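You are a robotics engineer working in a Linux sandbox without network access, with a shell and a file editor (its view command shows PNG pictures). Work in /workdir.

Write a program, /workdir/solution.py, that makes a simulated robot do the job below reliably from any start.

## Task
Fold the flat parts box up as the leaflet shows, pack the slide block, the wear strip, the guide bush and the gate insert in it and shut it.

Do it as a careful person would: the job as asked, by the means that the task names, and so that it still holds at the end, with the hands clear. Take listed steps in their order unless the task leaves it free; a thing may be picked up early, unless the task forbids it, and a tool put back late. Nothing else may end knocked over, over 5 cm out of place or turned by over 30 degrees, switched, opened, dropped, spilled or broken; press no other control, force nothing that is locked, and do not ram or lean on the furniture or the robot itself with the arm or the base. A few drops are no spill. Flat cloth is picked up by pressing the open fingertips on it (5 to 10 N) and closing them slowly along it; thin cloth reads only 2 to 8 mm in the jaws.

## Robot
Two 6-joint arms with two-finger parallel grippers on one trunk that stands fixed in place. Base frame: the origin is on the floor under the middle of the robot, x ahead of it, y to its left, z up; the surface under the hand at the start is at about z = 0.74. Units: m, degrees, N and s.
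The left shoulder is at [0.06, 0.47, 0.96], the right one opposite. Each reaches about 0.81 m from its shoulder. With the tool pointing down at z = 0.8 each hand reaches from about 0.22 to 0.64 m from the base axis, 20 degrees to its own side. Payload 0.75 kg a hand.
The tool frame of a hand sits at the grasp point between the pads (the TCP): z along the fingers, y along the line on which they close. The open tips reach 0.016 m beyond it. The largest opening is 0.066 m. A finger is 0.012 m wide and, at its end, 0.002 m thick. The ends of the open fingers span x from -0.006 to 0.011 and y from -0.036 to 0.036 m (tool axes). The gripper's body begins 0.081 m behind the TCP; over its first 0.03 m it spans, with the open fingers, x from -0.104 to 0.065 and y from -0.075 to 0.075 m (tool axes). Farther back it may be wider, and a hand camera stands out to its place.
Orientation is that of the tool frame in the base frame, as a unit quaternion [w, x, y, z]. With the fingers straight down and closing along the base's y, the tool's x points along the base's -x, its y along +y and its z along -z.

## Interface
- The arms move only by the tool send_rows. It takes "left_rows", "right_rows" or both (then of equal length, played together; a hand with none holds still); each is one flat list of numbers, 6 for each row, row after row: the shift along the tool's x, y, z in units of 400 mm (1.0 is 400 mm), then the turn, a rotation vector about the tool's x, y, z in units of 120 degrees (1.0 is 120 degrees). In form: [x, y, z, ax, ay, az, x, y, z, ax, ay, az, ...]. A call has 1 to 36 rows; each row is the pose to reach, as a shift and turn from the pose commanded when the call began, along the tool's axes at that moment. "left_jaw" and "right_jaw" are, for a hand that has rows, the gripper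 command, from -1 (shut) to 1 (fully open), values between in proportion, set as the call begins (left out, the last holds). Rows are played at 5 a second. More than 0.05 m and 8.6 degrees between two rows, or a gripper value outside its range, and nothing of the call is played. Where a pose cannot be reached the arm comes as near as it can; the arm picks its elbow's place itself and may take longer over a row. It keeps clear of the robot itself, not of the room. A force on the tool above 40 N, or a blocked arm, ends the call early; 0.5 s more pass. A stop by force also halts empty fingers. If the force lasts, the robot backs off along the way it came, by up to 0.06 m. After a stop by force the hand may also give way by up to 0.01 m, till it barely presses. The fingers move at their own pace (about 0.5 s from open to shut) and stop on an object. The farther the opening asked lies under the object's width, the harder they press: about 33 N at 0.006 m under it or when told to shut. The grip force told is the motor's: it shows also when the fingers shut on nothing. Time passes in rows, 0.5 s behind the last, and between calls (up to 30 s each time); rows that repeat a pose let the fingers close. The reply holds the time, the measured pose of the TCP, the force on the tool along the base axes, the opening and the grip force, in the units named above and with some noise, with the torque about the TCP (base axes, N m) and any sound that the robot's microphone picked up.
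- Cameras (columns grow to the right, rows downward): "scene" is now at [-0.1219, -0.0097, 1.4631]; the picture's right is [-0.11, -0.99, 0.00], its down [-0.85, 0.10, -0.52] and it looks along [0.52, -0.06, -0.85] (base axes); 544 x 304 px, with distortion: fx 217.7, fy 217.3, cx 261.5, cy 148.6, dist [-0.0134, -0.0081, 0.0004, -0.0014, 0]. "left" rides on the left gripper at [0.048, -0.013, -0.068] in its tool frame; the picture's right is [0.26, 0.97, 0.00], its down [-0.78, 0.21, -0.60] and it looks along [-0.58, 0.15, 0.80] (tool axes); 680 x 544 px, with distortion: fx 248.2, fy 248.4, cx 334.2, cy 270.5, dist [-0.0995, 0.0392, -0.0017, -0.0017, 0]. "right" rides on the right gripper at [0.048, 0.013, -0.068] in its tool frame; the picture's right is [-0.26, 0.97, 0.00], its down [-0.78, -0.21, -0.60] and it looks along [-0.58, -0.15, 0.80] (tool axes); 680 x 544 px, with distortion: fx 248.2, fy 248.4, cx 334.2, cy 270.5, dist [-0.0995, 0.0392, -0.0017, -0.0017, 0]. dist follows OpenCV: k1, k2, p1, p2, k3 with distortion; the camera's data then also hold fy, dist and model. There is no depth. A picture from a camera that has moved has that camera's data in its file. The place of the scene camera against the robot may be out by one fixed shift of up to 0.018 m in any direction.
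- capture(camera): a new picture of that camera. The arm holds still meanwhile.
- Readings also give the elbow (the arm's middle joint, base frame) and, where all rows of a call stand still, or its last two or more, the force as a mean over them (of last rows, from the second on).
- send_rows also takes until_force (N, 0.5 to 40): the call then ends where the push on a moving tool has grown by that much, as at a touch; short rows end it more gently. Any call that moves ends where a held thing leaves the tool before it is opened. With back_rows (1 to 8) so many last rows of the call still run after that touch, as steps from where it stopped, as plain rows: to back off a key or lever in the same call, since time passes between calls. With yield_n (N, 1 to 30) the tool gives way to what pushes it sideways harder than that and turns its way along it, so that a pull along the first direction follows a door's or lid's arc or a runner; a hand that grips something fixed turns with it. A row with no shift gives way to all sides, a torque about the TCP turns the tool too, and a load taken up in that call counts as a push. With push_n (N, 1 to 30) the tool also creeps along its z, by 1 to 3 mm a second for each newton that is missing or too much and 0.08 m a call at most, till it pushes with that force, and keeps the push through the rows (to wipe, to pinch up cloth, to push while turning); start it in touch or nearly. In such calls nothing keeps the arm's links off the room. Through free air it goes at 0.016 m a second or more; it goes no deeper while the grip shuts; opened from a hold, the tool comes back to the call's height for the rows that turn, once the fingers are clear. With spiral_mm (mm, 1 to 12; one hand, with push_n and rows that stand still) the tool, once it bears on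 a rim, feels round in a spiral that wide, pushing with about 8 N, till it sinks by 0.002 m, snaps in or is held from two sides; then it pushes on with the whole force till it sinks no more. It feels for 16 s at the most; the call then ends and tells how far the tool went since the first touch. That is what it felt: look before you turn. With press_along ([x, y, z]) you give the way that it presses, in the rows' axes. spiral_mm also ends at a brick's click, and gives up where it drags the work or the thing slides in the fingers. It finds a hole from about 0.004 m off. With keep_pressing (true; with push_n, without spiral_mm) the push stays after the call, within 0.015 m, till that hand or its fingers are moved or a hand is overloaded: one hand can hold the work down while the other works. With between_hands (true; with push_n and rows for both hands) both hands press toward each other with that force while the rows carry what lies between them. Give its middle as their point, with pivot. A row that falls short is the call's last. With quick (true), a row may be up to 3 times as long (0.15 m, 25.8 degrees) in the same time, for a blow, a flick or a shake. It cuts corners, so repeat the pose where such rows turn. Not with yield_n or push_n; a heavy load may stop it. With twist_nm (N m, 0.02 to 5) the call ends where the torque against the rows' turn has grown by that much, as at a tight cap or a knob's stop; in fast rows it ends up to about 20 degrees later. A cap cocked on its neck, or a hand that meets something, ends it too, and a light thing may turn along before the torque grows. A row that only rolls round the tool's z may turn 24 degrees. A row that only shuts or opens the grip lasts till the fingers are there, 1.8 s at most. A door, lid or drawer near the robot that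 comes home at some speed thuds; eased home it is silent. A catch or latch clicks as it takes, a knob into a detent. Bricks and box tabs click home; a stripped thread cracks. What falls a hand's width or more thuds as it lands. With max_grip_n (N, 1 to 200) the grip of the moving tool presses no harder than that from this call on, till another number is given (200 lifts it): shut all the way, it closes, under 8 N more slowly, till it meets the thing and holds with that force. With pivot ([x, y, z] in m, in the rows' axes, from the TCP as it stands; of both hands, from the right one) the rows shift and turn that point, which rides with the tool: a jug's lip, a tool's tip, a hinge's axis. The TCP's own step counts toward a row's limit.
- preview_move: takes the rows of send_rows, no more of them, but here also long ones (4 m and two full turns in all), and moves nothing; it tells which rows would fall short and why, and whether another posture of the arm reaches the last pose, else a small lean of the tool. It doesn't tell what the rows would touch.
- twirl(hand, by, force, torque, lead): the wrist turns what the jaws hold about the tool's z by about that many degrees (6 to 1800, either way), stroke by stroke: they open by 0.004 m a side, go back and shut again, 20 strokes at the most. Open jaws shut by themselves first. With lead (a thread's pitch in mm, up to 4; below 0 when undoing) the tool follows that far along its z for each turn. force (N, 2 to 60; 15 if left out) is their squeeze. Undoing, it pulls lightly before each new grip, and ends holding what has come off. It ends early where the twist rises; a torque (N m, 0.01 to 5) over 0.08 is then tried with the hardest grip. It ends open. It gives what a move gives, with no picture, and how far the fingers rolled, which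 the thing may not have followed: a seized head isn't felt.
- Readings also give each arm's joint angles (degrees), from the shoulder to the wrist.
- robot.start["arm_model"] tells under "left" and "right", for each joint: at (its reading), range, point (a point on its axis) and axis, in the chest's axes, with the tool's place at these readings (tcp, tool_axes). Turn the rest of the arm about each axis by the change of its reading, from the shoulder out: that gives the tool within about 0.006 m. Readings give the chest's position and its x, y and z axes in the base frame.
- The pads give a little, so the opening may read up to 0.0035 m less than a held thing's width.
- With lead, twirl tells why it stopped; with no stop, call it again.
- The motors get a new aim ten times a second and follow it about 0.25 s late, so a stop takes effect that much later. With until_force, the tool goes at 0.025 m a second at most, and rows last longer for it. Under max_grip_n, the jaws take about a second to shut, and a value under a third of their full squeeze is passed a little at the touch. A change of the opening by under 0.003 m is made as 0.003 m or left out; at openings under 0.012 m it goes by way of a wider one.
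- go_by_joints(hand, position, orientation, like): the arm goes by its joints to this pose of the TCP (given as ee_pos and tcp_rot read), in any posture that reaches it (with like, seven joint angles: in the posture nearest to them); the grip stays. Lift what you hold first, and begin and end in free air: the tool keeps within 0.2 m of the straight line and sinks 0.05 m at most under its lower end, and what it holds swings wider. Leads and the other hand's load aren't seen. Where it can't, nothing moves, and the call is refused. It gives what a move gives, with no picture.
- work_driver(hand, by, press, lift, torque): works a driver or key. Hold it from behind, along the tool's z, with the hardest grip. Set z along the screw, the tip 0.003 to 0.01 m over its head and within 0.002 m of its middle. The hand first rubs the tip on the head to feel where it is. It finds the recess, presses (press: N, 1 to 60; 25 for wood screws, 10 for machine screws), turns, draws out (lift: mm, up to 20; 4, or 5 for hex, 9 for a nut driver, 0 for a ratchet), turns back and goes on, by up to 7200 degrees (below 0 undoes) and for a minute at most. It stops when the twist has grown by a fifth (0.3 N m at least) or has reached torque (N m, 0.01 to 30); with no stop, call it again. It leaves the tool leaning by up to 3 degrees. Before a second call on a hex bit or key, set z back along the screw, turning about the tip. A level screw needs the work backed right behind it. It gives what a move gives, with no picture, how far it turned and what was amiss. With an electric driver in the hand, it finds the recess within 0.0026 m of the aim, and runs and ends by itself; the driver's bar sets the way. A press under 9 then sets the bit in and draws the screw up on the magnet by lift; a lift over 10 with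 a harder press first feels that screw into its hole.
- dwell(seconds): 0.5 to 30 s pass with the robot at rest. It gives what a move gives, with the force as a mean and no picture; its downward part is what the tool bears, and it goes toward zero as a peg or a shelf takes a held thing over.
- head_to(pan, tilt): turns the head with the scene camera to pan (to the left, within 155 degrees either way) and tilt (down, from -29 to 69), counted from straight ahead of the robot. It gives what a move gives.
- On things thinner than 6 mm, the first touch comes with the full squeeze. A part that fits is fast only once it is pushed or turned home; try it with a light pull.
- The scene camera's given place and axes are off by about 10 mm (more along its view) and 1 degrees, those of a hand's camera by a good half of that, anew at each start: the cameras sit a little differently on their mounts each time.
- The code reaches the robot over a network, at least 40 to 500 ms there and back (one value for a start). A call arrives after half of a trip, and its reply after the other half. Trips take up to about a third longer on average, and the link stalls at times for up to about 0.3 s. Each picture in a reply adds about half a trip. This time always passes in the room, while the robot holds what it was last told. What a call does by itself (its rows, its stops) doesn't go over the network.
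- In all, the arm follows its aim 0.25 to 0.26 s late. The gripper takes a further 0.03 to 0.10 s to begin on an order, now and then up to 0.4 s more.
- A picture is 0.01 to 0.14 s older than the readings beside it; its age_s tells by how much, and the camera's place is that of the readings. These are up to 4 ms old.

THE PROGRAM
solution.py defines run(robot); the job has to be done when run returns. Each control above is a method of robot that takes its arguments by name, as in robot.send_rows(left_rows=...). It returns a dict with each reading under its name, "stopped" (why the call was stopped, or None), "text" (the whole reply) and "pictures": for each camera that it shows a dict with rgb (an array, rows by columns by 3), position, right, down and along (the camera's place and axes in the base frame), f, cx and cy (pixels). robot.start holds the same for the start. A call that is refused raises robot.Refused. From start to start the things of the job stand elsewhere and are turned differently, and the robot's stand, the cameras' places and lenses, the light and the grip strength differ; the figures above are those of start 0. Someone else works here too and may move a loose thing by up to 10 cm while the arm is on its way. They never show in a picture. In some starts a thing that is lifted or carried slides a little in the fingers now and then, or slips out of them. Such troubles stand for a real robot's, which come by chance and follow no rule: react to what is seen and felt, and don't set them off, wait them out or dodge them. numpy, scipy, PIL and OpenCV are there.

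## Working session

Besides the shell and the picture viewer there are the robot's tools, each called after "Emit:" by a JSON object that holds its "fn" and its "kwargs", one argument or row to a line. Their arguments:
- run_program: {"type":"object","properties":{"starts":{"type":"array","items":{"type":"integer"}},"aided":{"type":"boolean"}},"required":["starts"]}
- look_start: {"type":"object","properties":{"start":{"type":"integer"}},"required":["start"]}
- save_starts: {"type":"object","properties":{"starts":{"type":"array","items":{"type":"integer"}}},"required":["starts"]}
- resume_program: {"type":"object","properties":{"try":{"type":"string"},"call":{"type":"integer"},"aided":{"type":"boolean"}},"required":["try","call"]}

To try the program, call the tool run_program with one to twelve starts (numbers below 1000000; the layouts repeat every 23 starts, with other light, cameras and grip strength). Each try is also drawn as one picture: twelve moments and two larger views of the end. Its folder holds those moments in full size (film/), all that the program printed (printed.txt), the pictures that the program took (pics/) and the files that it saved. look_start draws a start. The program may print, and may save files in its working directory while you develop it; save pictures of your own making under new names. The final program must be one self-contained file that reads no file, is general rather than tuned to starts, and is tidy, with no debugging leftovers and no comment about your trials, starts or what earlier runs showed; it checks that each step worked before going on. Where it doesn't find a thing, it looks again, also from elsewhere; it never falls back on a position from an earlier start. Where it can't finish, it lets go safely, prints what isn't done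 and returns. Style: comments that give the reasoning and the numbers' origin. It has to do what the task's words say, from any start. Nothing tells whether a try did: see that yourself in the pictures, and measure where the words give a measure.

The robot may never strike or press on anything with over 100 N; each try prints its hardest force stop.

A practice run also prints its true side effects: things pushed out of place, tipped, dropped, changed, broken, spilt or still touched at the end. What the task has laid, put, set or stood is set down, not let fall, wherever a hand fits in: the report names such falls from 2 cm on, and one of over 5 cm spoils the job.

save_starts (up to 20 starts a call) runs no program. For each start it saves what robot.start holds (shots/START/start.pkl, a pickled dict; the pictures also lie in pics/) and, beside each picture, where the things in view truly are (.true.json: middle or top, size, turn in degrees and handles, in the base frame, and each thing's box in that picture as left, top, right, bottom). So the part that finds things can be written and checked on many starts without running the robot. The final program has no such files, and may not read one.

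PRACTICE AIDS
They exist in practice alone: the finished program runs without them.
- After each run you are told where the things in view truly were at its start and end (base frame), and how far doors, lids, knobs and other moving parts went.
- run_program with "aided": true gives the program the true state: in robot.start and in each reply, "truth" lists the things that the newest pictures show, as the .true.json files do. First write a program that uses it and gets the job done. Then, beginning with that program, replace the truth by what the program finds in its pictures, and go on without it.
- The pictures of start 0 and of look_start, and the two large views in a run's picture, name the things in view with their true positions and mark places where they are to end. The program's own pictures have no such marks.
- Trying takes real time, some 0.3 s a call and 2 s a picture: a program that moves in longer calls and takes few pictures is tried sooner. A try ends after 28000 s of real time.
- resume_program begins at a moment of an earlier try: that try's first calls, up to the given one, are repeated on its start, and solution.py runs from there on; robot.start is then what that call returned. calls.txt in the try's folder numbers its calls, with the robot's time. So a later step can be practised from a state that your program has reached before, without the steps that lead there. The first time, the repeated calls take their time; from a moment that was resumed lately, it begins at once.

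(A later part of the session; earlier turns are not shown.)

```bash
cd /workdir && cat src/h_bench.py src/j_roll.py src/k_pack.py src/m_shut.py
```

```text
# ---------------------------------------------------------------- room on the table, and moving the box about
# The deck hides the table nearer than this from the head, so no finger presses there.
NEAR_LIMIT = 0.27


class Bench:
    """Where the table is bare: wherever a scene picture showed wood, and under the blank."""

    def __init__(self, views, blank):
        under = filled(shadows(blank, Z * 10), np.array([MAP_X[0], MAP_Y[0]]), (len(MAP_X), len(MAP_Y)))
        bare = cv2.dilate(under, np.ones((7, 7), np.uint8))
        for view in views:
            pale, _, valid = paleness(view)
            bare |= valid & (pale < 0.45)
        bare = cv2.morphologyEx(bare, cv2.MORPH_CLOSE, np.ones((5, 5), np.uint8))
        hidden = MAP_X < NEAR_LIMIT + 0.02
        bare[hidden] = bare[hidden.sum()]
        bare[MAP_X < DECK_EDGE - 0.03] = 0
        self.distance = (cv2.distanceTransform(bare, cv2.DIST_L2, 5) - cv2.distanceTransform(1 - bare, cv2.DIST_L2, 5)) * GRID

    def room(self, outline, box):
        """The least distance from the box's outline (in its own axes) to anything else."""
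        cells = (carry(box.frame, outline)[:, :2] - [MAP_X[0], MAP_Y[0]]) / GRID
        return map_coordinates(self.distance, cells.T, order=1, mode="nearest").min()

    def stand(self, box, wanted, ease, drift, may_stay):
        """The place nearest the wanted one (x, y, yaw in degrees) where the box has room and the hands have ease.

        `drift` is how far the work will shove the box, in its own axes."""
        outline = Box(0, 0, 0, box.folds).rims()[::5]
        outline = np.vstack([outline, outline + drift])

        def cost(place):
            return np.hypot(place.x - wanted[0], place.y - wanted[1]) / (20 * MM) + abs(wrap(place.yaw - wanted[2] * DEG)) / (5 * DEG)

        steps = np.arange(-7, 8) * 15 * MM
        places = sorted((Box(wanted[0] + dx, wanted[1] + dy, (wanted[2] + da) * DEG, box.folds)
                         for dx in steps for dy in steps for da in range(-20, 21, 5) if wanted[0] + dx > NEAR_LIMIT + 0.02), key=cost)
        best, best_margin = None, -np.inf
        for place in ([box] if may_stay and abs(wrap(box.yaw - wanted[2] * DEG)) < 22 * DEG else []) + places:
            # Enough is 10 mm of room and 7 degrees of ease; a place that the box already has may have less.
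            margin = self.room(outline, place) / (10 * MM) + 0.7 * (place is box)
            if margin > best_margin:
                margin = min(margin, ease(place) / (7 * DEG) + 0.3 * (place is box))
                if margin >= 1:
                    return place
                if margin > best_margin:
                    best, best_margin = place, margin
        log('   tight stand %.2f' % best_margin)  #DBG
        return best

    def route(self, box, goal):
        """States that take the box to a place, by the half-way place that leaves most room on a short way."""
        outline = Box(0, 0, 0, box.folds).rims()[::5]
        enough = min(self.room(outline, box), self.room(outline, goal), 15 * MM)
        middle = blend(box, goal, 0.5)
        quarter = wrap(goal.yaw - box.yaw) / 4

        def states(shift, count):
            via = middle.changed(shift=shift)
            return [blend(a, b, k / count) for a, b in ((box, via), (via, goal)) for k in range(count)] + [goal]

        def merit(shift):
            room = min(self.room(outline, state) for state in states(shift, 4))
            return min(room, enough) - 0.05 * np.hypot(*shift[:2]) - 0.01 * abs(shift[2]) - (middle.x + shift[0] < NEAR_LIMIT + 0.02)

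        steps = np.arange(-4, 5) * 25 * MM
        shift = max(((dx, dy, da * quarter) for dx in steps for dy in steps for da in (-1, 0, 1)), key=merit)
        length = np.hypot(goal.x - box.x, goal.y - box.y) / 2 + np.hypot(*shift[:2])
        log('   route room %.0f of %.0f' % (min(self.room(outline, s) for s in states(shift, 4)) / MM, enough / MM))  #DBG
        return states(shift, int(max(length / (12 * MM), (2 * abs(quarter) + abs(shift[2])) / (4 * DEG))) + 1)
# ---------------------------------------------------------------- rolling the front wall
def holding_grip(hands, box):
    """The left hand's hold on the left back ear; it leans 36 degrees to leave the right hand room, its camera up."""
    inward = X * np.cos(36 * DEG) + Y * np.sin(36 * DEG)
    states = [box, box.bent(left_side=93)]
    grips = [Grip(hands, hands.left, "left back ear", np.array([-123, 102, 0]) * MM + Z * CARD / 2, inward, states, (side,))
             for side in (1, -1)]
    return min(grips, key=lambda grip: grip.tool(box)[2, 0])


class Roll:
    """The right hand straddles the front wall, raises it and hooks the inner wall down over the ears.

    Places are in mm and degrees in the box's axes, and are those of the outer fingertip."""
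    ALONG = 28   # right of the middle, so that the left hand can press on the wall's other end

    def __init__(self, hands, box):
        self.hands, self.arm, self.box = hands, hands.right, box
        self.hover = raised(self.straddle(-128, 0, 0, 66), 0.13)

    def straddle(self, y, z, tilt, opening, lean=0):
        """The hand tilts outward over the wall and leans along it, to the right."""
        R = self.box.frame[:3, :3] @ turn(X * tilt * DEG) @ turn(Y * lean * DEG) @ axes(-Z, -Y)
        return placed(carry(self.box.frame, np.array([self.ALONG, y, z]) * MM), R, finger(1, opening * MM))

    @staticmethod
    def under_wall(angle):
        """The fingertip 6 mm below the wall's top on its outer face; the tilt lifts the other finger over the hem."""
        tilt = 32 * np.clip((angle - 40) / 45, 0, 1)
        up = np.array([-np.cos(angle * DEG), np.sin(angle * DEG)])
        foot = np.array([-71.4, 1.4]) + 1.4 * np.array([-up[1], up[0]])
        back = np.array([-np.sin(tilt * DEG), np.cos(tilt * DEG)]) if angle < 90 - tilt else up
        return (*(foot + 55 * up - 6 * back), tilt)

    def ridge(self, y):
        """The left hand's shut tips on the wall's top, their 10 mm end across it."""
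        R = self.box.frame[:3, :3] @ leaning(36 * DEG, -X, -X)
        return placed(carry(self.box.frame, np.array([-68, y, 55]) * MM), R, finger(1, 4 * MM))

    def ease(self):
        rolling = [self.straddle(*self.under_wall(angle), 66) for angle in (20, 55, 90)] + [self.straddle(-73, 17, 0, 10, 27)]
        return min(self.arm.path_ease(rolling), self.hands.left.ease(self.ridge(-62)), holding_grip(self.hands, self.box).ease)

    def play(self, rows, push=0, **options):
        self.hands.slide(self.arm, [Push(self.straddle(*row), self.box.frame[:3, 1] * push) for row in rows], **options)
        log('    ', peek(self.hands, self.arm), fing(self.arm, self.box), self.hands.left.lag() / MM)  #DBG

    def raise_wall(self, hold):
        hands, start = self.hands, self.box.folds["front"] / DEG
        y, z, tilt = self.under_wall(start)
        T = self.straddle(y - 6, z, tilt, 66)
        outside = self.straddle(y - 12, z, tilt, 66)
        hands.move(self.arm, raised(outside, 70 * MM), raised(outside, 20 * MM), step=20 * MM, jaw=OPEN)
        hands.move(self.arm, T)
        hands.settle(self.arm)
        self.play([(*self.under_wall(angle), 66) for angle in np.arange(start, max(47, start + 1), 4)], 1)
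        # Only an upright side lets the inner wall pass; the press keeps the box from sliding.
        hold.bring(hold.box.bent(left_side=93), 10)
        hands.play(hands.left, [Push(hold.tool(hold.box), -Z * 18)] * 2)
        self.play([(*self.under_wall(angle), 66) for angle in np.arange(84, max(47, start), -4)[::-1]], 3)

    def let_sink(self):
        self.play([(*self.under_wall(angle), 66) for angle in range(84, 29, -6)])
        self.hands.move(self.arm, raised(self.arm.aim, 70 * MM), step=20 * MM)

    def hook(self):
        """Close the inner finger onto the hem, which now points into the box, and take it down along the wall."""
        # A top that an earlier try has creased brings the hem that much further in; the wall then stays lower.
        ahead = max(self.box.folds["top"] / DEG - 6, 0)
        y0, z0, _ = self.under_wall(84 - 0.3 * ahead)
        for opening in (55, 44, 34):
            self.play([(y0, z0, 32, opening)], 2, jaw=opening * MM, max_grip_n=FULL_GRIP)
        # The inner wall must meet the ears while it lies level. Then it presses them down and so sets the
        # sides upright; if it meets them at over 17 degrees, friction locks them.
        y, z, _ = self.under_wall(77 - 0.2 * ahead)
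        self.play([(y0 + (y - y0) * min(k / 3, 1), z - k / 2, 32 - 4 * k, 34, 3.3 * k) for k in range(1, 9)], 1)
        self.play([(y + 1, z, 0, w, 27) for z, w in ((42, 30), (38, 27), (34, 25), (30, 24))], 1, jaw=20 * MM, max_grip_n=10)
        self.play([(-77, z, 0, w, 27) for z, w in ((26, 22), (22, 20), (18, 18), (17, 16))], 1, jaw=12 * MM, max_grip_n=15)
        self.play([(-72.8, 17, 0, 10, 27)] * 4, jaw=0, max_grip_n=25)
        if not 5 * MM < self.arm.width < 14 * MM:
            raise Mishap("the inner wall did not come down between the fingers")

    def lock(self):
        """The squeeze has brought the tabs over their slots; a press of some 17 N on the wall's top sends them home.

        The inner finger's friction would hold the inner wall up, so that hand slides down the wall meanwhile."""
        hands, left = self.hands, self.hands.left
        y = carry(inverse(self.box.frame) @ self.arm.tool, finger(1, self.arm.width))[1] / MM
        T, clicks = self.ridge(y + 5.5), hands.clicks
        hands.move(left, raised(backed(T, 50 * MM), 30 * MM), step=25 * MM, jaw=0)
        for _ in range(6):
            try:
                hands.move(left, raised(T, 8 * MM))
                hands.settle(left)
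                hands.play(left, [Push(raised(T, -0.1 * MM * force), -Z * force) for force in (0, 6, 12, 16, 19, 21, 21)])
                log('     pressed', peek(hands, left), '%.1f' % (self.arm.width / MM), left.force, left.lag() / MM)  #DBG
                for squeeze in (4, 7):
                    hands.set_jaws(self.arm, 0, squeeze)
                    log('     eased', peek(hands, left), '%.1f' % (self.arm.width / MM), left.force, left.lag() / MM)  #DBG
                    hands.slide(self.arm, [Push(self.straddle(y, z, 0, 9, 27), -Z * 10) for z in (19, 17, 15, 13, 11)])
                    log('     slid', peek(hands, left), fing(self.arm, self.box), left.force, self.arm.force)  #DBG
                    hands.slide(self.arm, [self.straddle(y, z, 0, 9, 27) for z in (12, 12, 17, 22, 26)], jaw=12 * MM, max_grip_n=FULL_GRIP)
                    log('     opened', peek(hands, left), fing(self.arm, self.box), left.force)  #DBG
                    if hands.clicks >= clicks + 2:
                        break
                hands.play(left, [Push(T, -Z * force) for force in (16, 10, 3)])
            except Mishap as why:
                print("pressing again:", why)
            if hands.clicks >= clicks + 2:
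                break
            hands.set_jaws(self.arm, 0, 25)
        hands.move(left, backed(T, 20 * MM), raised(backed(T, 80 * MM), 40 * MM), step=20 * MM)

    def leave(self):
        self.hands.set_jaws(self.arm, 22 * MM)
        self.hands.move(self.arm, raised(self.arm.aim, 0.12), step=15 * MM)
# ---------------------------------------------------------------- finding and packing the parts
# name: size, holes in the top face (place along it, diameter) and place in the box; all in mm, as
# measured on rectified pictures. The long parts go in the back row, as the hand leans in over the
# front wall; all stay 15 mm clear of where wings and flap come down.
PARTS = {
    "slide block": ((50, 32, 18), [(10, 10.5)], (-35, 23)),
    "wear strip": ((54, 28, 16), [(-15, 7.5), (15, 7.5)], (35, 23)),
    "guide bush": ((36, 36, 18), [(0, 19)], (-35, -25)),
    "gate insert": ((34, 34, 17), [(0, 12.5)], (35, -25)),
}
BOARD = 12 * MM   # the kit board's thickness
BINS = 18         # directions in which edges are told apart


def top_edges(name):
    """Points (mm) on the rim of a part's top face and on its holes, each with the direction across the edge."""
    (length, width, _), holes, _ = PARTS[name]

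    def circle(x, diameter, count):
        return [(x + diameter / 2 * np.cos(a), diameter / 2 * np.sin(a), a) for a in np.arange(count) * 2 * np.pi / count]

    shares = np.linspace(-0.42, 0.42, 8)
    rim = [point for s in (0.5, -0.5) for k in shares for point in ((s * length, k * width, 0), (k * length, s * width, np.pi / 2))]
    rim = circle(0, length, 32) if name == "guide bush" else rim
    return np.array(rim + [point for hole in holes for point in circle(*hole, 16 // len(holes))])


def edge_maps(views, centre, half, height):
    """For each direction, how clearly the views show an edge across it on a level plane (0 to 1, a cell a mm)."""
    offsets = np.arange(-half, half + 1) * MM
    gx, gy = np.meshgrid(centre[0] + offsets, centre[1] + offsets, indexing="ij")
    total, count = np.zeros((BINS, *gx.shape), np.float32), np.zeros(gx.shape, np.float32)
    for view in views:
        pixels = view.project(np.stack([gx, gy, 0 * gx + height], -1)).astype(np.float32)
        # The bush is as black as the robot, but only the robot reaches the picture's lower edge.
        labels = cv2.connectedComponents(view.hidden.astype(np.uint8))[1]
        free = (labels == 0) | ~np.isin(labels, labels[-1])
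        valid = cv2.erode(cv2.remap(free.astype(np.uint8), pixels, None, cv2.INTER_NEAREST), np.ones((5, 5), np.uint8))
        top = cv2.GaussianBlur(cv2.remap(np.log(view.rgb.astype(np.float32) + 10), pixels, None, cv2.INTER_LINEAR), (0, 0), 0.8)
        dx, dy = np.gradient(top, axis=(0, 1))
        for k, a in enumerate(np.arange(BINS) * np.pi / BINS):
            across, along = np.abs(dx * np.cos(a) + dy * np.sin(a)), np.abs(dy * np.cos(a) - dx * np.sin(a))
            strength = (across - 1.5 * along).max(2).clip(0).astype(np.float32)
            strength = cv2.GaussianBlur(cv2.dilate(strength, np.ones((3, 3), np.uint8)), (0, 0), 0.8)
            total[k] += valid * strength / (strength + 0.04)
        count += valid
    return total / np.maximum(count, 0.6 * len(views))


def search_parts(views, centre, reach, floors):
    """The parts that lie within reach of a point on one of the given levels, as name: pose of the middle.

    They are shiny and may mirror any colour, so they are known by the edges of their top faces."""
    rim, half = 34, int(reach / MM)
    found = []
    for floor in floors:
        maps = edge_maps(views, centre, half + rim, floor + 17 * MM)
        for name, (size, _, _) in PARTS.items():
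            x, y, across = top_edges(name).T
            for yaw in np.radians(np.arange(0, {"slide block": 360, "wear strip": 180, "gate insert": 90}.get(name, 1), 4)):
                rows = np.round(rim + x * np.cos(yaw) - y * np.sin(yaw)).astype(int)
                columns = np.round(rim + x * np.sin(yaw) + y * np.cos(yaw)).astype(int)
                bins = np.round((across + yaw) * BINS / np.pi).astype(int) % BINS
                score = sum(maps[b, r:r + 2 * half + 1, c:c + 2 * half + 1] for b, r, c in zip(bins, rows, columns)) / len(x)
                cell = np.unravel_index(score.argmax(), score.shape)
                middle = np.r_[centre[:2] + (np.array(cell) - half) * MM, floor + size[2] * MM / 2]
                found.append((float(score[cell]), name, pose(turn(Z * yaw), middle)))
    parts = {}
    for score, name, T in sorted(found, key=lambda each: -each[0]):
        # A part in full view scores 0.73 or more; another part, print or a corner of the box 0.6 at most.
        if score > 0.66 and name not in parts and all(apart(T, other)[0] > 25 * MM for other in parts.values()):
            parts[name] = T
            scores[name] = score  #DBG
    return parts


scores = {}  #DBG
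def part_rim(name, T):
    return carry(T, np.insert(top_edges(name)[:32, :2], 2, PARTS[name][0][2] / 2, 1) * MM)


def in_place(name, T, box):
    """Whether a part lies on the box's floor, near enough to its place to leave the others theirs."""
    x, y, z = carry(inverse(box.frame), T[:3, 3]) / MM
    return np.hypot(*np.subtract((x, y), PARTS[name][2])) < 13 and z < PARTS[name][0][2] / 2 + 8


class Transfer:
    """One way to take a part and set it in the box; the hand leans, as the box is at the end of its reach."""

    def __init__(self, hands, name, part, box, obstacles, toward, side, lean, way):
        self.hands, self.arm, self.name = hands, hands.left, name
        size, _, place = PARTS[name]
        self.width = (size[0] if name == "guide bush" else np.abs(np.cross(toward, Z)) @ size) * MM
        self.opening = min(self.width + 20 * MM, OPEN)
        R = leaning(lean, toward, side * np.cross(toward, Z))
        seat = placed(R @ Z * (size[2] * MM / 2 - 4 * MM) / np.cos(lean), R)
        self.target = box.frame @ pose(turn(Z * (-np.pi / 2 - np.arctan2(toward[1], toward[0]))), np.r_[place, size[2] / 2] * MM + Z * CARD)
        self.pick, self.place = part @ seat, self.target @ seat
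        self.hover = raised(self.pick, 80 * MM)
        swing = rotvec_of(self.target[:3, :3] @ part[:3, :3].T)[2]
        swing -= 2 * np.pi * np.sign(swing) * way
        n = int(max(apart(part, self.target)[0] / (20 * MM), abs(swing) / (7 * DEG))) + 1
        self.path = []
        for share in np.linspace(0, 1, n + 1):
            middle = part[:3, 3] + share * (self.target[:3, 3] - part[:3, 3])
            # It is carried 14 mm above the other parts, and near the box 14 mm above its walls.
            outside = (np.abs(carry(inverse(box.frame), middle))[:2] / MM - (93, 73)).max()
            middle[2] = TABLE + (np.interp(outside, (45, 90), (66, 44)) + size[2] / 2) * MM
            self.path.append(pose(turn(Z * swing * share) @ part[:3, :3], middle) @ seat)
        self.ease = self.arm.path_ease([self.hover, self.pick] + self.path + [self.place])
        self.room = min(clearance(self.place, self.width + 8 * MM, obstacles), clearance(self.pick, self.opening, obstacles) + 4 * MM,
                        FAR_LIMIT + 20 * MM - max(carry(T, BODY)[:, 0].max() for T in self.path))

    def check(self):
        if abs(self.arm.width - self.width) > 5 * MM:
            raise Mishap(f"the {self.name} is not in the jaws")

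    def run(self):
        hands, arm = self.hands, self.arm
        hands.move(arm, raised(self.pick, 24 * MM), step=20 * MM, jaw=self.opening, max_grip_n=FULL_GRIP)
        hands.settle(arm)
        hands.move(arm, self.pick)
        if arm.lag()[2] < -7 * MM:
            raise Mishap(f"a finger has come down on something beside the {self.name}")
        hands.settle(arm)
        hands.set_jaws(arm, 0)
        log('   width %.1f' % (arm.width / MM), arm.lag() / MM)  #DBG
        self.check()
        hands.move(arm, self.path[0])
        self.check()
        hands.play(arm, self.path)
        hands.settle(arm)
        log('   carried %.1f' % (arm.width / MM), arm.lag() / MM)  #DBG
        self.check()
        hands.move(arm, raised(self.place, 14 * MM), step=8 * MM)
        hands.settle(arm)
        hands.move(arm, raised(self.place, -2 * MM), step=3 * MM)
        log('   down %.1f' % (arm.width / MM), arm.lag() / MM, arm.force)  #DBG
        hands.set_jaws(arm, self.width + 8 * MM)
        hands.move(arm, raised(self.place, 0.1), step=15 * MM)


def floor_pin(arm, box, x):
    """The shut fingers on the floor, leaning in over the front wall, clear of the other hand; with their ease."""
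    poses = [box.frame @ placed(np.array([x, -10 * MM, CARD]), leaning(28 * DEG, -Y, side * X)) for side in (1, -1)]
    # So low down and so far across, the arm needs 25 mm more room from the deck.
    return max(((min(arm.ease(T), arm.ease(pose(None, -X * 25 * MM) @ T), arm.ease(raised(T, HOVER))), T) for T in poses),
               key=lambda pair: pair[0])


def packing_ease(arm, box):
    """Ease of the left hand over the box's far corners."""
    return min(max(arm.ease(box.frame @ placed(np.array([x, 23, 7]) * MM, leaning(lean * DEG, -Y, side * X)))
                   for lean in (16, 25, 34) for side in (1, -1)) for x in (-35, 35))


def best_transfer(hands, name, parts, box):
    obstacles = np.vstack([box.rims(CREASES)] + [part_rim(other, T) for other, T in parts.items() if other != name])
    directions = np.radians(np.arange(0, 360, 30 if name == "guide bush" else 90))
    leans = np.radians((6, 12, 18, 24) if PARTS[name][2][1] < 0 else (16, 22, 28, 34))
    choice = [Transfer(hands, name, parts[name], box, obstacles, heading(d), side, lean, way)
              for d in directions for side in (1, -1) for lean in leans for way in (0, 1)]
    # A grip across the length leaves only 6 mm beside each finger, so it is second choice.
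    return max((t for t in choice if t.ease > 0), default=None,
               key=lambda t: min(t.ease / DEG, 10, t.room / MM + 3) - 7 * (t.width > 40 * MM) - 0.1 * len(t.path))
# ---------------------------------------------------------------- shutting the lid
class Lid:
    """One finger pushes the lid over from behind while the other tucks the flap in ahead of it.

    A state is the back wall's angle, the lid's, and how far the hand's lean lags behind the lid (degrees)."""
    PUSH = [(75, 12, 30), (89, 28, 50), (90, 55, 93)]
    DOWN = [(89, 78, 44), (89, 80, 70), (89, 84, 95), (89, 93, 92)]

    def __init__(self, hands, arm, box):
        self.hands, self.arm, self.box = hands, arm, box
        back, lid = box.folds["back"] / DEG, box.folds["lid"] / DEG
        self.tucked = back + lid > 162   # the flap's tip passes the wall's top at 161 degrees
        self.start = (back, lid, 85 if self.tucked else 15)
        self.ease, self.side = max((self.ease_with(side), side) for side in (1, -1))
        self.approach = self.behind(*self.start, 0, gap=14).T
        self.hover = raised(backed(self.approach, 55 * MM), 0.05 if self.tucked else 0.12)

    def ease_with(self, side):
        self.side = side
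        return self.arm.path_ease([self.behind(*state, 0).T for state in [self.start] + self.PUSH + self.DOWN])

    def behind(self, back, lid, lag, opening, gap=0, press=0):
        """The pushing fingertip on the lid's outer face, 32 mm from the flap."""
        panel = self.box.bent(back=back, lid=lid).panel_poses()["lid"]
        R = self.box.frame[:3, :3] @ turn(X * (back + lid - 90 - lag) * DEG) @ axes(-Z, self.side * Y)
        at = finger(self.side, opening)
        return Push(placed(carry(panel, crease_line("flap")[0] * Y - np.array([0, 32, gap]) * MM), R, at), panel[:3, 2] * press, at)

    def through(self, states, opening, **more):
        path = []
        for a, b in zip(np.array(states), np.array(states[1:])):
            n = int(abs(b[0] + b[1] - a[0] - a[1]) / 3.5 + abs(b[2] - a[2]) / 8) + 1
            path += [self.behind(*(a + (b - a) * (k + 1) / n), opening, **more) for k in range(n)]
        self.hands.slide(self.arm, path)
        log('    ', peek(self.hands, self.arm), self.arm.lag() / MM)  #DBG

    def pinch(self, back, lid, flap):
        """One tip behind the lid and one outside the flap, and the opening that this takes."""
        poses = self.box.bent(back=back, lid=lid, flap=flap).panel_poses()
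        crease = crease_line("flap")[0] * Y
        on_lid, on_flap = carry(poses["lid"], crease - Y * 32 * MM), carry(poses["flap"], crease + Y * 26 * MM)
        across = on_lid - on_flap
        opening, R = np.linalg.norm(across), axes(np.cross(across, self.box.frame[:3, 0]), self.side * across)
        return placed(on_lid, R, finger(self.side, opening)), opening

    def push_over(self):
        hands, arm = self.hands, self.arm
        self.through([self.start] + self.PUSH, 0, gap=2)
        for opening in np.array([15, 30, 45, 58]) * MM:
            hands.play(arm, [self.behind(*self.PUSH[-1], opening)], opening)
        hands.play(arm, [self.behind(90, 55, lag, opening) for lag in (87, 80, 73, 68)])
        hands.settle(arm, finger(self.side, opening))

    def tuck(self):
        """The flap rests wide open, so that its spring holds the shut lid; it is pinched in only to pass the wall.

        Up to a right angle the corner slips ahead of the fingers, so the flap stays some 20 degrees short of its aim."""
        hands, arm = self.hands, self.arm
        for lid, flap in ((57, 72), (59, 85), (61, 98), (62, 110)):
            goal, opening = self.pinch(89, lid, flap)
            hands.slide(arm, [goal] * 2, jaw=opening)
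            log('     pinch', peek(hands, arm), arm.lag() / MM, '%.1f' % (arm.width / MM))  #DBG
        for flap in (122, 132, 142):
            goal, opening = self.pinch(89, 63, flap)
            hands.slide(arm, line(arm.aim, goal, 5 * MM) + [goal], jaw=opening)
            log('     pinch', peek(hands, arm), arm.lag() / MM, '%.1f' % (arm.width / MM))  #DBG
            for lids in ((65, 67, 69), (71, 73, 75), (76, 77, 78)):
                hands.slide(arm, [self.pinch(89, lid, flap)[0] for lid in lids])
                log('    ', peek(hands, arm), arm.lag() / MM, arm.force)  #DBG
                if arm.lag()[2] < -6 * MM:
                    break
            else:
                return
        raise Mishap("the lid has come down on a wall")

    def close(self):
        hands, arm = self.hands, self.arm
        hands.move(arm, backed(self.approach, 55 * MM), step=20 * MM, jaw=0, max_grip_n=FULL_GRIP)
        hands.settle(arm)
        hands.move(arm, self.approach)
        if self.tucked:
            self.through([self.start, self.DOWN[-1]], 0, press=1)
        else:
            self.push_over()
            self.tuck()
            self.through(self.DOWN, arm.width, press=1)
        hands.slide(arm, [self.behind(*self.DOWN[-1], arm.width, press=force) for force in (4, 6, 6)])
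        hands.move(arm, raised(arm.aim, 30 * MM), step=4 * MM)
        hands.move(arm, raised(arm.aim, 70 * MM), step=20 * MM)
```

```bash
cd /workdir && python3 dev/show.py 76:34 7 9
```

```text
== 076_start34
STEP 7 crease the inner wall call 354 t=604 real 1101
 pump inner
 seen 374 fit 0.95 doubt 1 err -3 1 -0 WT-4 IW+4 | [395 -271 y-144] WT=5 IW=19
 bend inner
 seen 377 fit 0.93 err -2 1 -0 WT-4 IW+4 | [395 -271 y-144]
 grip 6.5 [-0.4 1.8 -1.6] risen 3.6 [-3.1 3.7 -2. ]
 seen 394 fit 0.95 doubt 0 err -2 0 0 | [391 -256 y-145] IW=72
STEP 8 roll the front wall and lock its tabs call 394 t=671 real 1258
 slide to [370 -255 y-150] R
 seen 397 fit 0.95 err -1 0 0 | [391 -256 y-145]
 grip 1.9 [-0.7 1. 0.4] seen 413 fit 0.97 err -0 0 -0 | [371.2 -255.8 y-150.0]
 pump front
 seen 434 fit 0.97 doubt 0 err -1 1 0 FW+3 WT-6 | [398 -285 y-145] LS=86 FW=25
 slide to [360 -170 y-83] RS
 seen 437 fit 0.96 err -1 1 0 WT-6 | [398 -285 y-145]
 grip 1.9 [0.2 -0. -2.1] seen 452 fit 0.97 err -1 1 -0 WT-6 | [368.2 -173.8 y-83.0]
 roll
 seen 455 fit 0.98 err -1 1 -0 WT-6 IW+3 | [368 -173 y-83]
 grip 1.9 [-0.8 -0.6 0. ] seen 467 fit 0.99 err -2 -0 0 WT-6 | [369.2 -172.8 y-83.0]
 [356 -174 741 y-82 t0] LS=81 FW=40 LBE=86 B[-112 31] A[-46 34] w65 [0 -1 -0]
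 [360 -174 742 y-80 t0] LS=92 FW=81 LBE=88 RFE=88 LFE=89 B[-73. 51] A[-17. 86] w65 [-0 -4 0. ]
 [360 -174 741 y-80 t0] FW=40 RFE=84 B[-119 22] A[-53 22] w65 [-0 -5 0]
 seen 480 fit 0.89 doubt 0 err -2 0 0 WT-6 IW+4 LBE-4 | [374 -172 y-80]
 [360 -173 741 y-80 t0] B[-113 31. ] A[-47 33] w65 [-0 -5 0]
 [362 -175 742 y-79 t0] FW=85 RFE=89 B[-73 51] A[-17 85] w65 [-1 -4 0]
 seen 493 fit 0.78 err -3 1 -0 WT-6 IW+5 LBE-3 | [376 -173 y-79]
 [362 -175 742 y-79 t0] B[-74 51] A[-27 81] w55 [-1 -5 0]
 [362 -175 742 y-79 t1] B[-73 52] A[-36 76] w44 [-1 -5 0]
 [363 -175 741 y-79 t0] FW=83 B[-75 50] A[-47. 68] w33 [-1 -5 0]
 [363 -175 741 y-79 t0] RS=87 WT=10 IW=113 B[-78 46] A[-44 46] w33 [-1 -5 0]
 [363 -175 741 y-79 t0] RS=89 FW=90 WT=14 IW=137 B[-71 32. ] A[-49 32] w21 [-1 -5 0]
 [362 -175 741 y-79 t0] WT=33 IW=132 B[-70 24] A[-53 24] w16 [-1 -5 0]
 [362 -174 741 y-79 t0] WT=50 IW=125 B[-70 20] A[-59 20] w10 [-1 -5 0]
 pressed [365 -174 742 y-80 t1] WT=60 IW=120 LBE=84 8 [4 -11 19] [2 -3 -0]
 eased [364 -174 742 y-80 t1] 8 [4 -11 20] [2 -4 -0]
 STOP 3, the hardest at 46 N / stopped in row 5 (right hand): the force on the tool passed its limit at 40 N ; 
 pressed [364 -170 748 y-79 t4] WT=64 IW=116 8 [1 -4 15. ] [2 -5 -2]
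 eased [364 -170 748 y-78 t4] 8 [1 -4 15] [2 -5 -2. ]
 slid [362 -173 743 y-80 t1] B[-72 15] A[-62 16. ] w9 [2 -9 11. ] [-1 3 4]
 opened [364 -169 743 y-78 t1] LS=88 WT=69 IW=104 B[-67 34] A[-55 34] w12 [1 -4 13]
 eased [364 -169 743 y-79 t1] IW=108 9 [1 -4 13] [2 -6 -0]
 slid [364 -168 742 y-78 t0] B[-67 18] A[-56 18] w10 [1 -2 13] [-3 -0 14]
 opened [364 -168 742 y-78 t0] B[-67 36] A[-54 37] w13 [1 -2 12]
 pressed [365 -168 742 y-79 t1] WT=61 IW=118 8 [3. -6 14. ] [2 -6 -0]
 eased [365 -168 743 y-79 t1] 8 [3 -6 14] [2 -6 -0]
 STOP 4, the hardest at 46 N / stopped in row 3 (right hand): the force on the tool passed its limit at 41 N ; 
 pressed [368 -168 748 y-78 t2] WT=63 8 [-0 1 2] [-2 -4 -8]
 eased [367 -168 747 y-78 t1] WT=60 9 [-0 1 2] [-2 -4 -8]
 slid [364 -171 742 y-77 t0] RBE=83 B[-67 13] A[-58 14. ] w9 [-1 2 2. ] [-3 -2 9]
 opened [370 -170 759 y-79 t10] WT=58 IW=120 B[-64 34] A[-51 35] w12 [-1 3 3]
 eased [371 -170 759 y-79 t10] 8 [-1 3 2] [-2. -5 -6. ]
 slid [367 -172 742 y-78 t0] WT=60 B[-65. 13] A[-56 13] w8 [-1 3 1] [-2 -3 10]
 opened [370 -168 757 y-78 t9] WT=58 IW=117 B[-61 33] A[-49 34] w12 [-2 3 2]
 pressed [370 -168 761 y-79 t4] BW=-2 WT=60 IW=119 8 [1 -2 4] [-0 -1 -13]
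 eased [370 -168 761 y-79 t5] 8 [1. -1 4] [-0 -1 -13]
 slid [369 -171 742 y-78 t1] B[-62 14] A[-54 15. ] w8 [0 0 2] [-0 -2 10]
 opened [371 -169 759 y-80 t6] B[-61 36] A[-51 36] w10 [0 1. 4. ]
 eased [371 -170 760 y-80 t6] 8 [-0 0 2] [1. -3 -8]
 slid [366 -172 742 y-78 t0] B[-65 14] A[-56 14] w8 [-1 0 2] [-1 -2 8]
 opened [368 -169 757 y-78 t9] WT=57 B[-64 35] A[-52 35] w12 [-0 2. 2]
 pressed [369 -168 761 y-79 t6] WT=60 8 [-0 1 5] [0 -2 -12]
 eased [369 -168 761 y-79 t6] 8 [-1 1 4] [1. -2 -11]
 slid [367 -171 742 y-78 t0] B[-64 14. ] A[-55 14] w9 [-0 0 1] [-4 -4 9]
 opened [369 -168 756 y-80 t7] WT=56 B[-63 34. ] A[-51 34] w12 [-1 1 3]
 eased [370 -167 760 y-79 t6] WT=60 8 [-0 1 2] [2 -3 -7]
 slid [367 -171 742 y-78 t0] B[-65 14. ] A[-57 14] w8 [-0 1. 2] [-4 -5 11]
 opened [371 -165 759 y-80 t4] WT=58 B[-61. 35] A[-49 36. ] w11 [-0 1 2]
 SOUND 622 heard: thud
 seen 629 fit 0.86 doubt 0 err -0 0 -0 | [365 -178 y-82] RS=85 LS=86 FW=52 WT=37 IW=78 RFE=84 LFE=87
 roll
 grip 1.9 [-1.6 -0.7 -0.1] seen 644 fit 0.92 err -1 -0 0 IW+4 | [366.2 -177.8 y-82.0]
 [353 -179 741 y-81 t0] LS=80 IW=74 LBE=86 B[-103. 37] A[-38 48] w65 [0 -1 -0]
 [354 -179 742 y-80 t1] LS=92 FW=85 RFE=89 LFE=89 B[-72 52] A[-16 87] w65 [-0. -3 -0]
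 seen 654 fit 0.82 err -2 1 -0 IW+3 | [368 -177 y-80]
 [354 -179 741 y-80 t0] FW=78 B[-79 52] A[-33 82] w55 [0 -3 0. ]
 [354 -179 741 y-80 t0] B[-78 53] A[-41 77] w44 [0 -3 0. ]
 [355 -179 741 y-80 t0] FW=76 RFE=87 B[-81 49] A[-52 68. ] w34 [0 -3 0. ]
 [355 -178 741 y-80 t0] RS=90 FW=73 WT=43 IW=78 B[-84 50] A[-50. 50] w34 [0 -4 0]
 STOP 5, the hardest at 53 N / stopped in row 4 (right hand): the force on the tool passed its limit at 53 N ; 
 MISHAP stopped in row 4 (right hand): the force on the tool passed its limit at 53 N ; 
 seen 676 fit 0.87 doubt 0 err -0 0 0 | [370 -176 y-80] RS=86 LS=86 FW=52 WT=40 LBE=84 RFE=84 LFE=86
 slide to [360 -170 y-83] RS
 seen 679 fit 0.91 err -1 -1 0 | [370 -176 y-80]
 grip 1.9 [-0.1 -1.5 0.4] seen 691 fit 0.92 err -2 0 -0 | [361.2 -170.8 y-83.0]
 roll
 grip 1.9 [0.3 0. 1.4] seen 704 fit 0.90 err -2 0 0 IW+5 LBE-3 | [361.2 -168.8 y-82.0]
 [347 -170 741 y-81 t0] LS=81 WT=38 IW=74 LBE=88 B[-103 38] A[-38 49] w65 [3 -2 0]
 [348 -170 742 y-81 t0] RS=84 LS=92 FW=85 RFE=89 LFE=90 B[-74. 51] A[-17 86] w65 [2 -5 1]
 seen 717 fit 0.79 err -3 1 0 IW+6 | [362 -168 y-81]
 [349 -171 741 y-80 t0] FW=74 RFE=87 B[-81 51] A[-35 81] w55 [2 -5 1]
 [349 -171 741 y-80 t0] B[-82 51] A[-45 75] w44 [2 -5 1]
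 [349 -171 741 y-80 t0] B[-82 49] A[-53 67] w34 [2 -5 1]
 [349 -170 741 y-80 t0] RS=92 WT=35 IW=89 RFE=97 B[-83. 48] A[-48 49] w34 [2. -5 1]
 [349 -170 741 y-80 t0] FW=85 WT=22 IW=107 B[-74. 42] A[-43 43] w30 [1 -5 1]
 STOP 5, the hardest at 53 N / stopped in row 4 (right hand): the held thing left the tool; 
 [348 -170 744 y-81 t1] RS=88 FW=90 WT=54 IW=120 RFE=90 B[-70 21] A[-58 21] w11 [1 -4 0]
 [348 -170 745 y-81 t1] WT=58 B[-70 21] A[-62 21] w8 [1. -4 0]
 STOP left hand out of reach, approached as far as the arm can: row 1 (row 1: the arm can't take that pose from this posture; short by 0 m and 4 degrees) / 5, the hardest at 53 N
 MISHAP out of reach
 seen 747 fit 0.88 doubt 0 err -0 -0 0 | [356 -185 y-82] RS=85 LS=86 FW=52 WT=37 IW=78 LBE=84 RFE=84 LFE=87
 slide to [360 -170 y-83] RS
 seen 750 fit 0.91 err -1 -1 0 | [356 -185 y-82]
 grip 1.9 [-0. 0.2 1. ] seen 762 fit 0.94 err -1 0 -0 | [361.2 -170.8 y-83.0]
 roll
 grip 1.9 [-0.2 -1.6 1.4] seen 777 fit 0.93 err -2 0 -0 IW+4 | [362.2 -169.8 y-82.0]
 [348 -171 741 y-82 t0] LS=81 IW=75 LBE=86 B[-102 39] A[-37 50] w65 [1 -2 1]
 [351 -172 741 y-81 t0] LS=92 FW=86 LBE=88 RFE=89 LFE=90 B[-70 52] A[-14 88. ] w65 [0 -5. 1]
 seen 789 fit 0.82 err -3 1 0 WT-3 IW+4 | [365 -170 y-81]
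 [351 -172 741 y-81 t0] FW=79 B[-78 53] A[-32. 83] w55 [0 -5 1]
 [351 -172 741 y-81 t0] B[-78 54] A[-41 78] w44 [0 -5 1]
 [351 -172 741 y-81 t0] WT=42 IW=69 B[-74 56] A[-46 74] w33 [0 -5 1]
 [351 -172 741 y-81 t0] RS=90 FW=77 WT=69 IW=51 B[-75 56] A[-40 57] w34 [0 -5 1]
 STOP 6, the hardest at 53 N / stopped in row 4 (right hand): the force on the tool passed its limit at 44 N ; 
 MISHAP stopped in row 4 (right hand): the force on the tool passed its limit at 44 N ; 
 seen 811 fit 0.90 doubt 0 err -1 0 -0 WT-7 IW+8 RFE+3 | [374 -167 y-80] RS=85 LS=86 FW=52 WT=41 IW=68 LBE=84 RFE=84 LFE=87
GAVE UP roll the front wall and lock its tabs the front wall's tabs are not in their slots
END FAILED t=1315 real 2762 [360 -169 741 y-80 t0] RS=85 FW=52 WT=41 IW=68 RBE=83 RFE=84 LFE=87
```

```bash
cd /workdir && python3 dev/show.py 76:39 8 8 | cut -c1-140
```

```text
== 076_start39
STEP 8 roll the front wall and lock its tabs call 443 t=730 real 1440
 pump front
 seen 467 fit 0.96 doubt 0 err -1 0 0 | [395 -277 y-143] FW=23 LFE=84
 tight stand 0.82
 slide to [345 -170 y-88] RS
 seen 470 fit 0.97 err -0 0 -0 | [395 -277 y-143]
 grip 2.0 [0.4 -0.4 1. ] seen 484 fit 0.99 err 1 -0 -0 | [347.7 -168.2 y-88.0]
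 roll
 grip 1.8 [1. 0.3 -1.9] seen 496 fit 0.98 err 0 -1 -0 | [346.7 -167.2 y-88.0]
 [344 -169 741 y-88 t0] LS=81 FW=43 B[-112 34] A[-47. 38] w66 [2 -1 -1]
 [343 -168 742 y-89 t1] RS=80 LS=92 FW=90 LBE=87 RFE=90 LFE=90 B[-72 52] A[-16 87. ] w66 [2 -3. -1]
 [343 -168 741 y-89 t0] FW=44 RFE=82 B[-118 21] A[-52 21] w66 [3. -3 -1]
 seen 512 fit 0.91 doubt 0 err 0 -1 0 LFE-4 | [345 -165 y-89]
 [343 -167 741 y-89 t0] FW=48 B[-109 34] A[-43 39] w66 [3. -3 -1]
 [343 -167 742 y-89 t1] FW=90 RFE=90 B[-72 52] A[-16. 87] w66 [2. -3 -1]
 seen 522 fit 0.72 err 5 -3 0 FW-4 | [345 -164 y-89]
 [344 -167 741 y-89 t0] B[-75 50] A[-29. 80] w55 [1 -4 -1]
 [345 -167 741 y-88 t0] B[-74. 50.] A[-36 74. ] w44 [1 -4 -1]
 [346 -166 741 y-88 t0] B[-73. 50.] A[-44 67] w33 [0 -5. -1]
 [346 -166 741 y-88 t0] RS=82 WT=7 IW=108 B[-76 47] A[-42 47] w33 [0 -5 -1]
 [346 -166 741 y-88 t0] WT=15 IW=112 B[-73 40] A[-44 41] w28 [0 -5 -1]
 STOP 3, the hardest at 40 N / stopped in row 3 (right hand): the force on the tool passed its limit at 40 N ; 
 MISHAP stopped in row 3 (right hand): the force on the tool passed its limit at 40 N ; 
 seen 546 fit 0.92 doubt 0 err 0 -0 -0 WT+4 IW-4 | [367 -175 y-87] RS=84 LS=86 FW=52 WT=12 IW=74 LBE=84 RFE=83 LFE=85
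 tight stand 0.82
 slide to [345 -170 y-88] RS
 seen 549 fit 0.93 err 0 -1 0 WT+3 IW-4 | [367 -175 y-87]
 grip 1.8 [0.4 -0.6 1.1] seen 561 fit 0.96 err 0 -0 -0 WT+3 IW-4 | [344.7 -169.2 y-88.0]
 roll
 seen 564 fit 0.97 err 0 -1 -0 WT+3 IW-4 | [344 -169 y-88]
 grip 1.8 [2.3 0.1 -0.5] seen 574 fit 0.98 err -1 -2 0 WT+3 IW-3 LBE-3 | [343.7 -168.2 y-87.0]
 [341 -171 741 y-87 t0] LS=82 LBE=88 B[-104 37] A[-39 48] w66 [4 -0 -0]
 [340 -170 743 y-87 t1] RS=82 LS=92 FW=90 RFE=90 LFE=90 B[-72. 52] A[-15 87] w66 [3 -3 -0]
 seen 585 fit 0.86 err -1 -1 0 FW-5 WT+4 | [342 -167 y-87]
 [341 -170 741 y-87 t0] FW=83 RFE=88 B[-76 49] A[-29 79. ] w55 [3 -3 -0. ]
 [341 -169 741 y-87 t0] B[-76 49] A[-38 73] w44 [3 -3 -0]
 STOP right hand out of reach, approached as far as the arm can: row 1 (row 1: the arm would meet the robot's body; short by 0.005 m and 0 d
 MISHAP out of reach
 seen 603 fit 0.77 doubt 0 err -1 -1 -0 LS+20 WRONG | [371 -161 y-88] LS=70 FW=52 LBE=84 RFE=82 LFE=85
 tight stand 0.82
 slide to [345 -170 y-88] RS
 seen 606 fit 0.81 err -0 -1 -0 LS+19 WRONG | [371 -161 y-88]
 grip 1.8 [1.6 0.3 3.2] seen 619 fit 0.83 err -0 -1 0 LS+19 WRONG | [347.7 -169.2 y-89.0] RS=84
 roll
 seen 622 fit 0.85 err -1 -1 0 LS+20 WRONG | [347 -169 y-89]
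 grip 2.0 [1. 0.8 -3.2] seen 631 fit 0.91 err -1 -2 0 LS+18 LBE-4 WRONG | [347.7 -169.2 y-88.0] LS=62 LBE=91
 [345 -172 741 y-87 t0] B[-102 36] A[-37 48] w66 [3 -0 -2]
 [343 -167 744 y-88 t1] RS=82 LS=80 FW=89 RFE=90 LFE=90 B[-72 53] A[-16 88] w66 [4 -2 1]
 seen 642 fit 0.70 err 6 -2 0 FW-5 LS+12 LBE-5 WRONG | [345 -164 y-88]
 [343 -166 742 y-88 t0] FW=87 B[-75 50] A[-28 80] w55 [4 -2 1]
 [342 -165 742 y-88 t0] B[-75 50] A[-38 74] w44 [5 -3. 2]
 [342 -164 743 y-88 t1] FW=90 B[-74. 51] A[-44 70] w34 [5 -3 2]
 [341 -163 741 y-89 t0] WT=15 IW=88 RFE=92 LFE=92 B[-73 52] A[-38 53. ] w34 [5 -3 3]
 STOP 4, the hardest at 45 N / stopped in row 4 (right hand): the force on the tool passed its limit at 45 N ; 
 MISHAP stopped in row 4 (right hand): the force on the tool passed its limit at 45 N ; 
 seen 664 fit 0.92 doubt 0 err 1 -0 0 WT+4 IW-3 RFE+4 | [353 -160 y-89] LS=83 FW=52 WT=12 IW=74 LBE=84 RFE=82 LFE=85
 tight stand 0.82
 slide to [345 -170 y-88] RS
 route room 3 of 3
 seen 667 fit 0.94 err 0 -0 0 WT+3 IW-4 | [353 -160 y-89]
 route room 3 of 3
 grip 1.8 [0.9 -0. 1. ] seen 679 fit 0.94 err -0 -0 -0 WT+3 IW-4 | [344.7 -168.2 y-88.0]
 roll
 seen 682 fit 0.96 err -0 -1 -0 WT+3 IW-4 | [344 -168 y-88]
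 grip 1.8 [0.5 -1. 1.9] seen 693 fit 0.99 err -1 -2 -0 WT+4 IW-3 LBE-3 | [344.7 -166.2 y-87.0]
 [342 -169 741 y-87 t0] RS=84 LS=81 LBE=88 B[-103 37] A[-38 48] w66 [2 -2 1]
 [342 -168 743 y-87 t1] RS=82 LS=92 FW=89 RFE=89 LFE=90 B[-72 52] A[-16 87] w66 [2. -5 1]
 seen 705 fit 0.89 err -2 -1 -0 FW-4 WT+4 | [344 -165 y-87]
 [342 -167 741 y-87 t0] FW=83 LFE=92 B[-76 49] A[-29 79. ] w55 [2 -5 1]
 [342 -167 741 y-87 t0] B[-76 50] A[-38 74] w44 [2 -6. 1]
 STOP right hand out of reach, approached as far as the arm can: row 1 (row 1: the arm would meet the robot's body; short by 0.005 m and 0 d
 MISHAP out of reach
 seen 723 fit 0.76 doubt 0 err -1 -1 0 WT+6 IW-5 LS+23 WRONG | [371 -165 y-87] LS=68 FW=52 LBE=84 RFE=82 LFE=85
GAVE UP roll the front wall and lock its tabs the front wall's tabs are not in their slots
END FAILED t=1195 real 2520 [369 -168 742 y-87 t0] RS=82 FW=52 WT=11 IW=73 RBE=82 RFE=82 LFE=85
```

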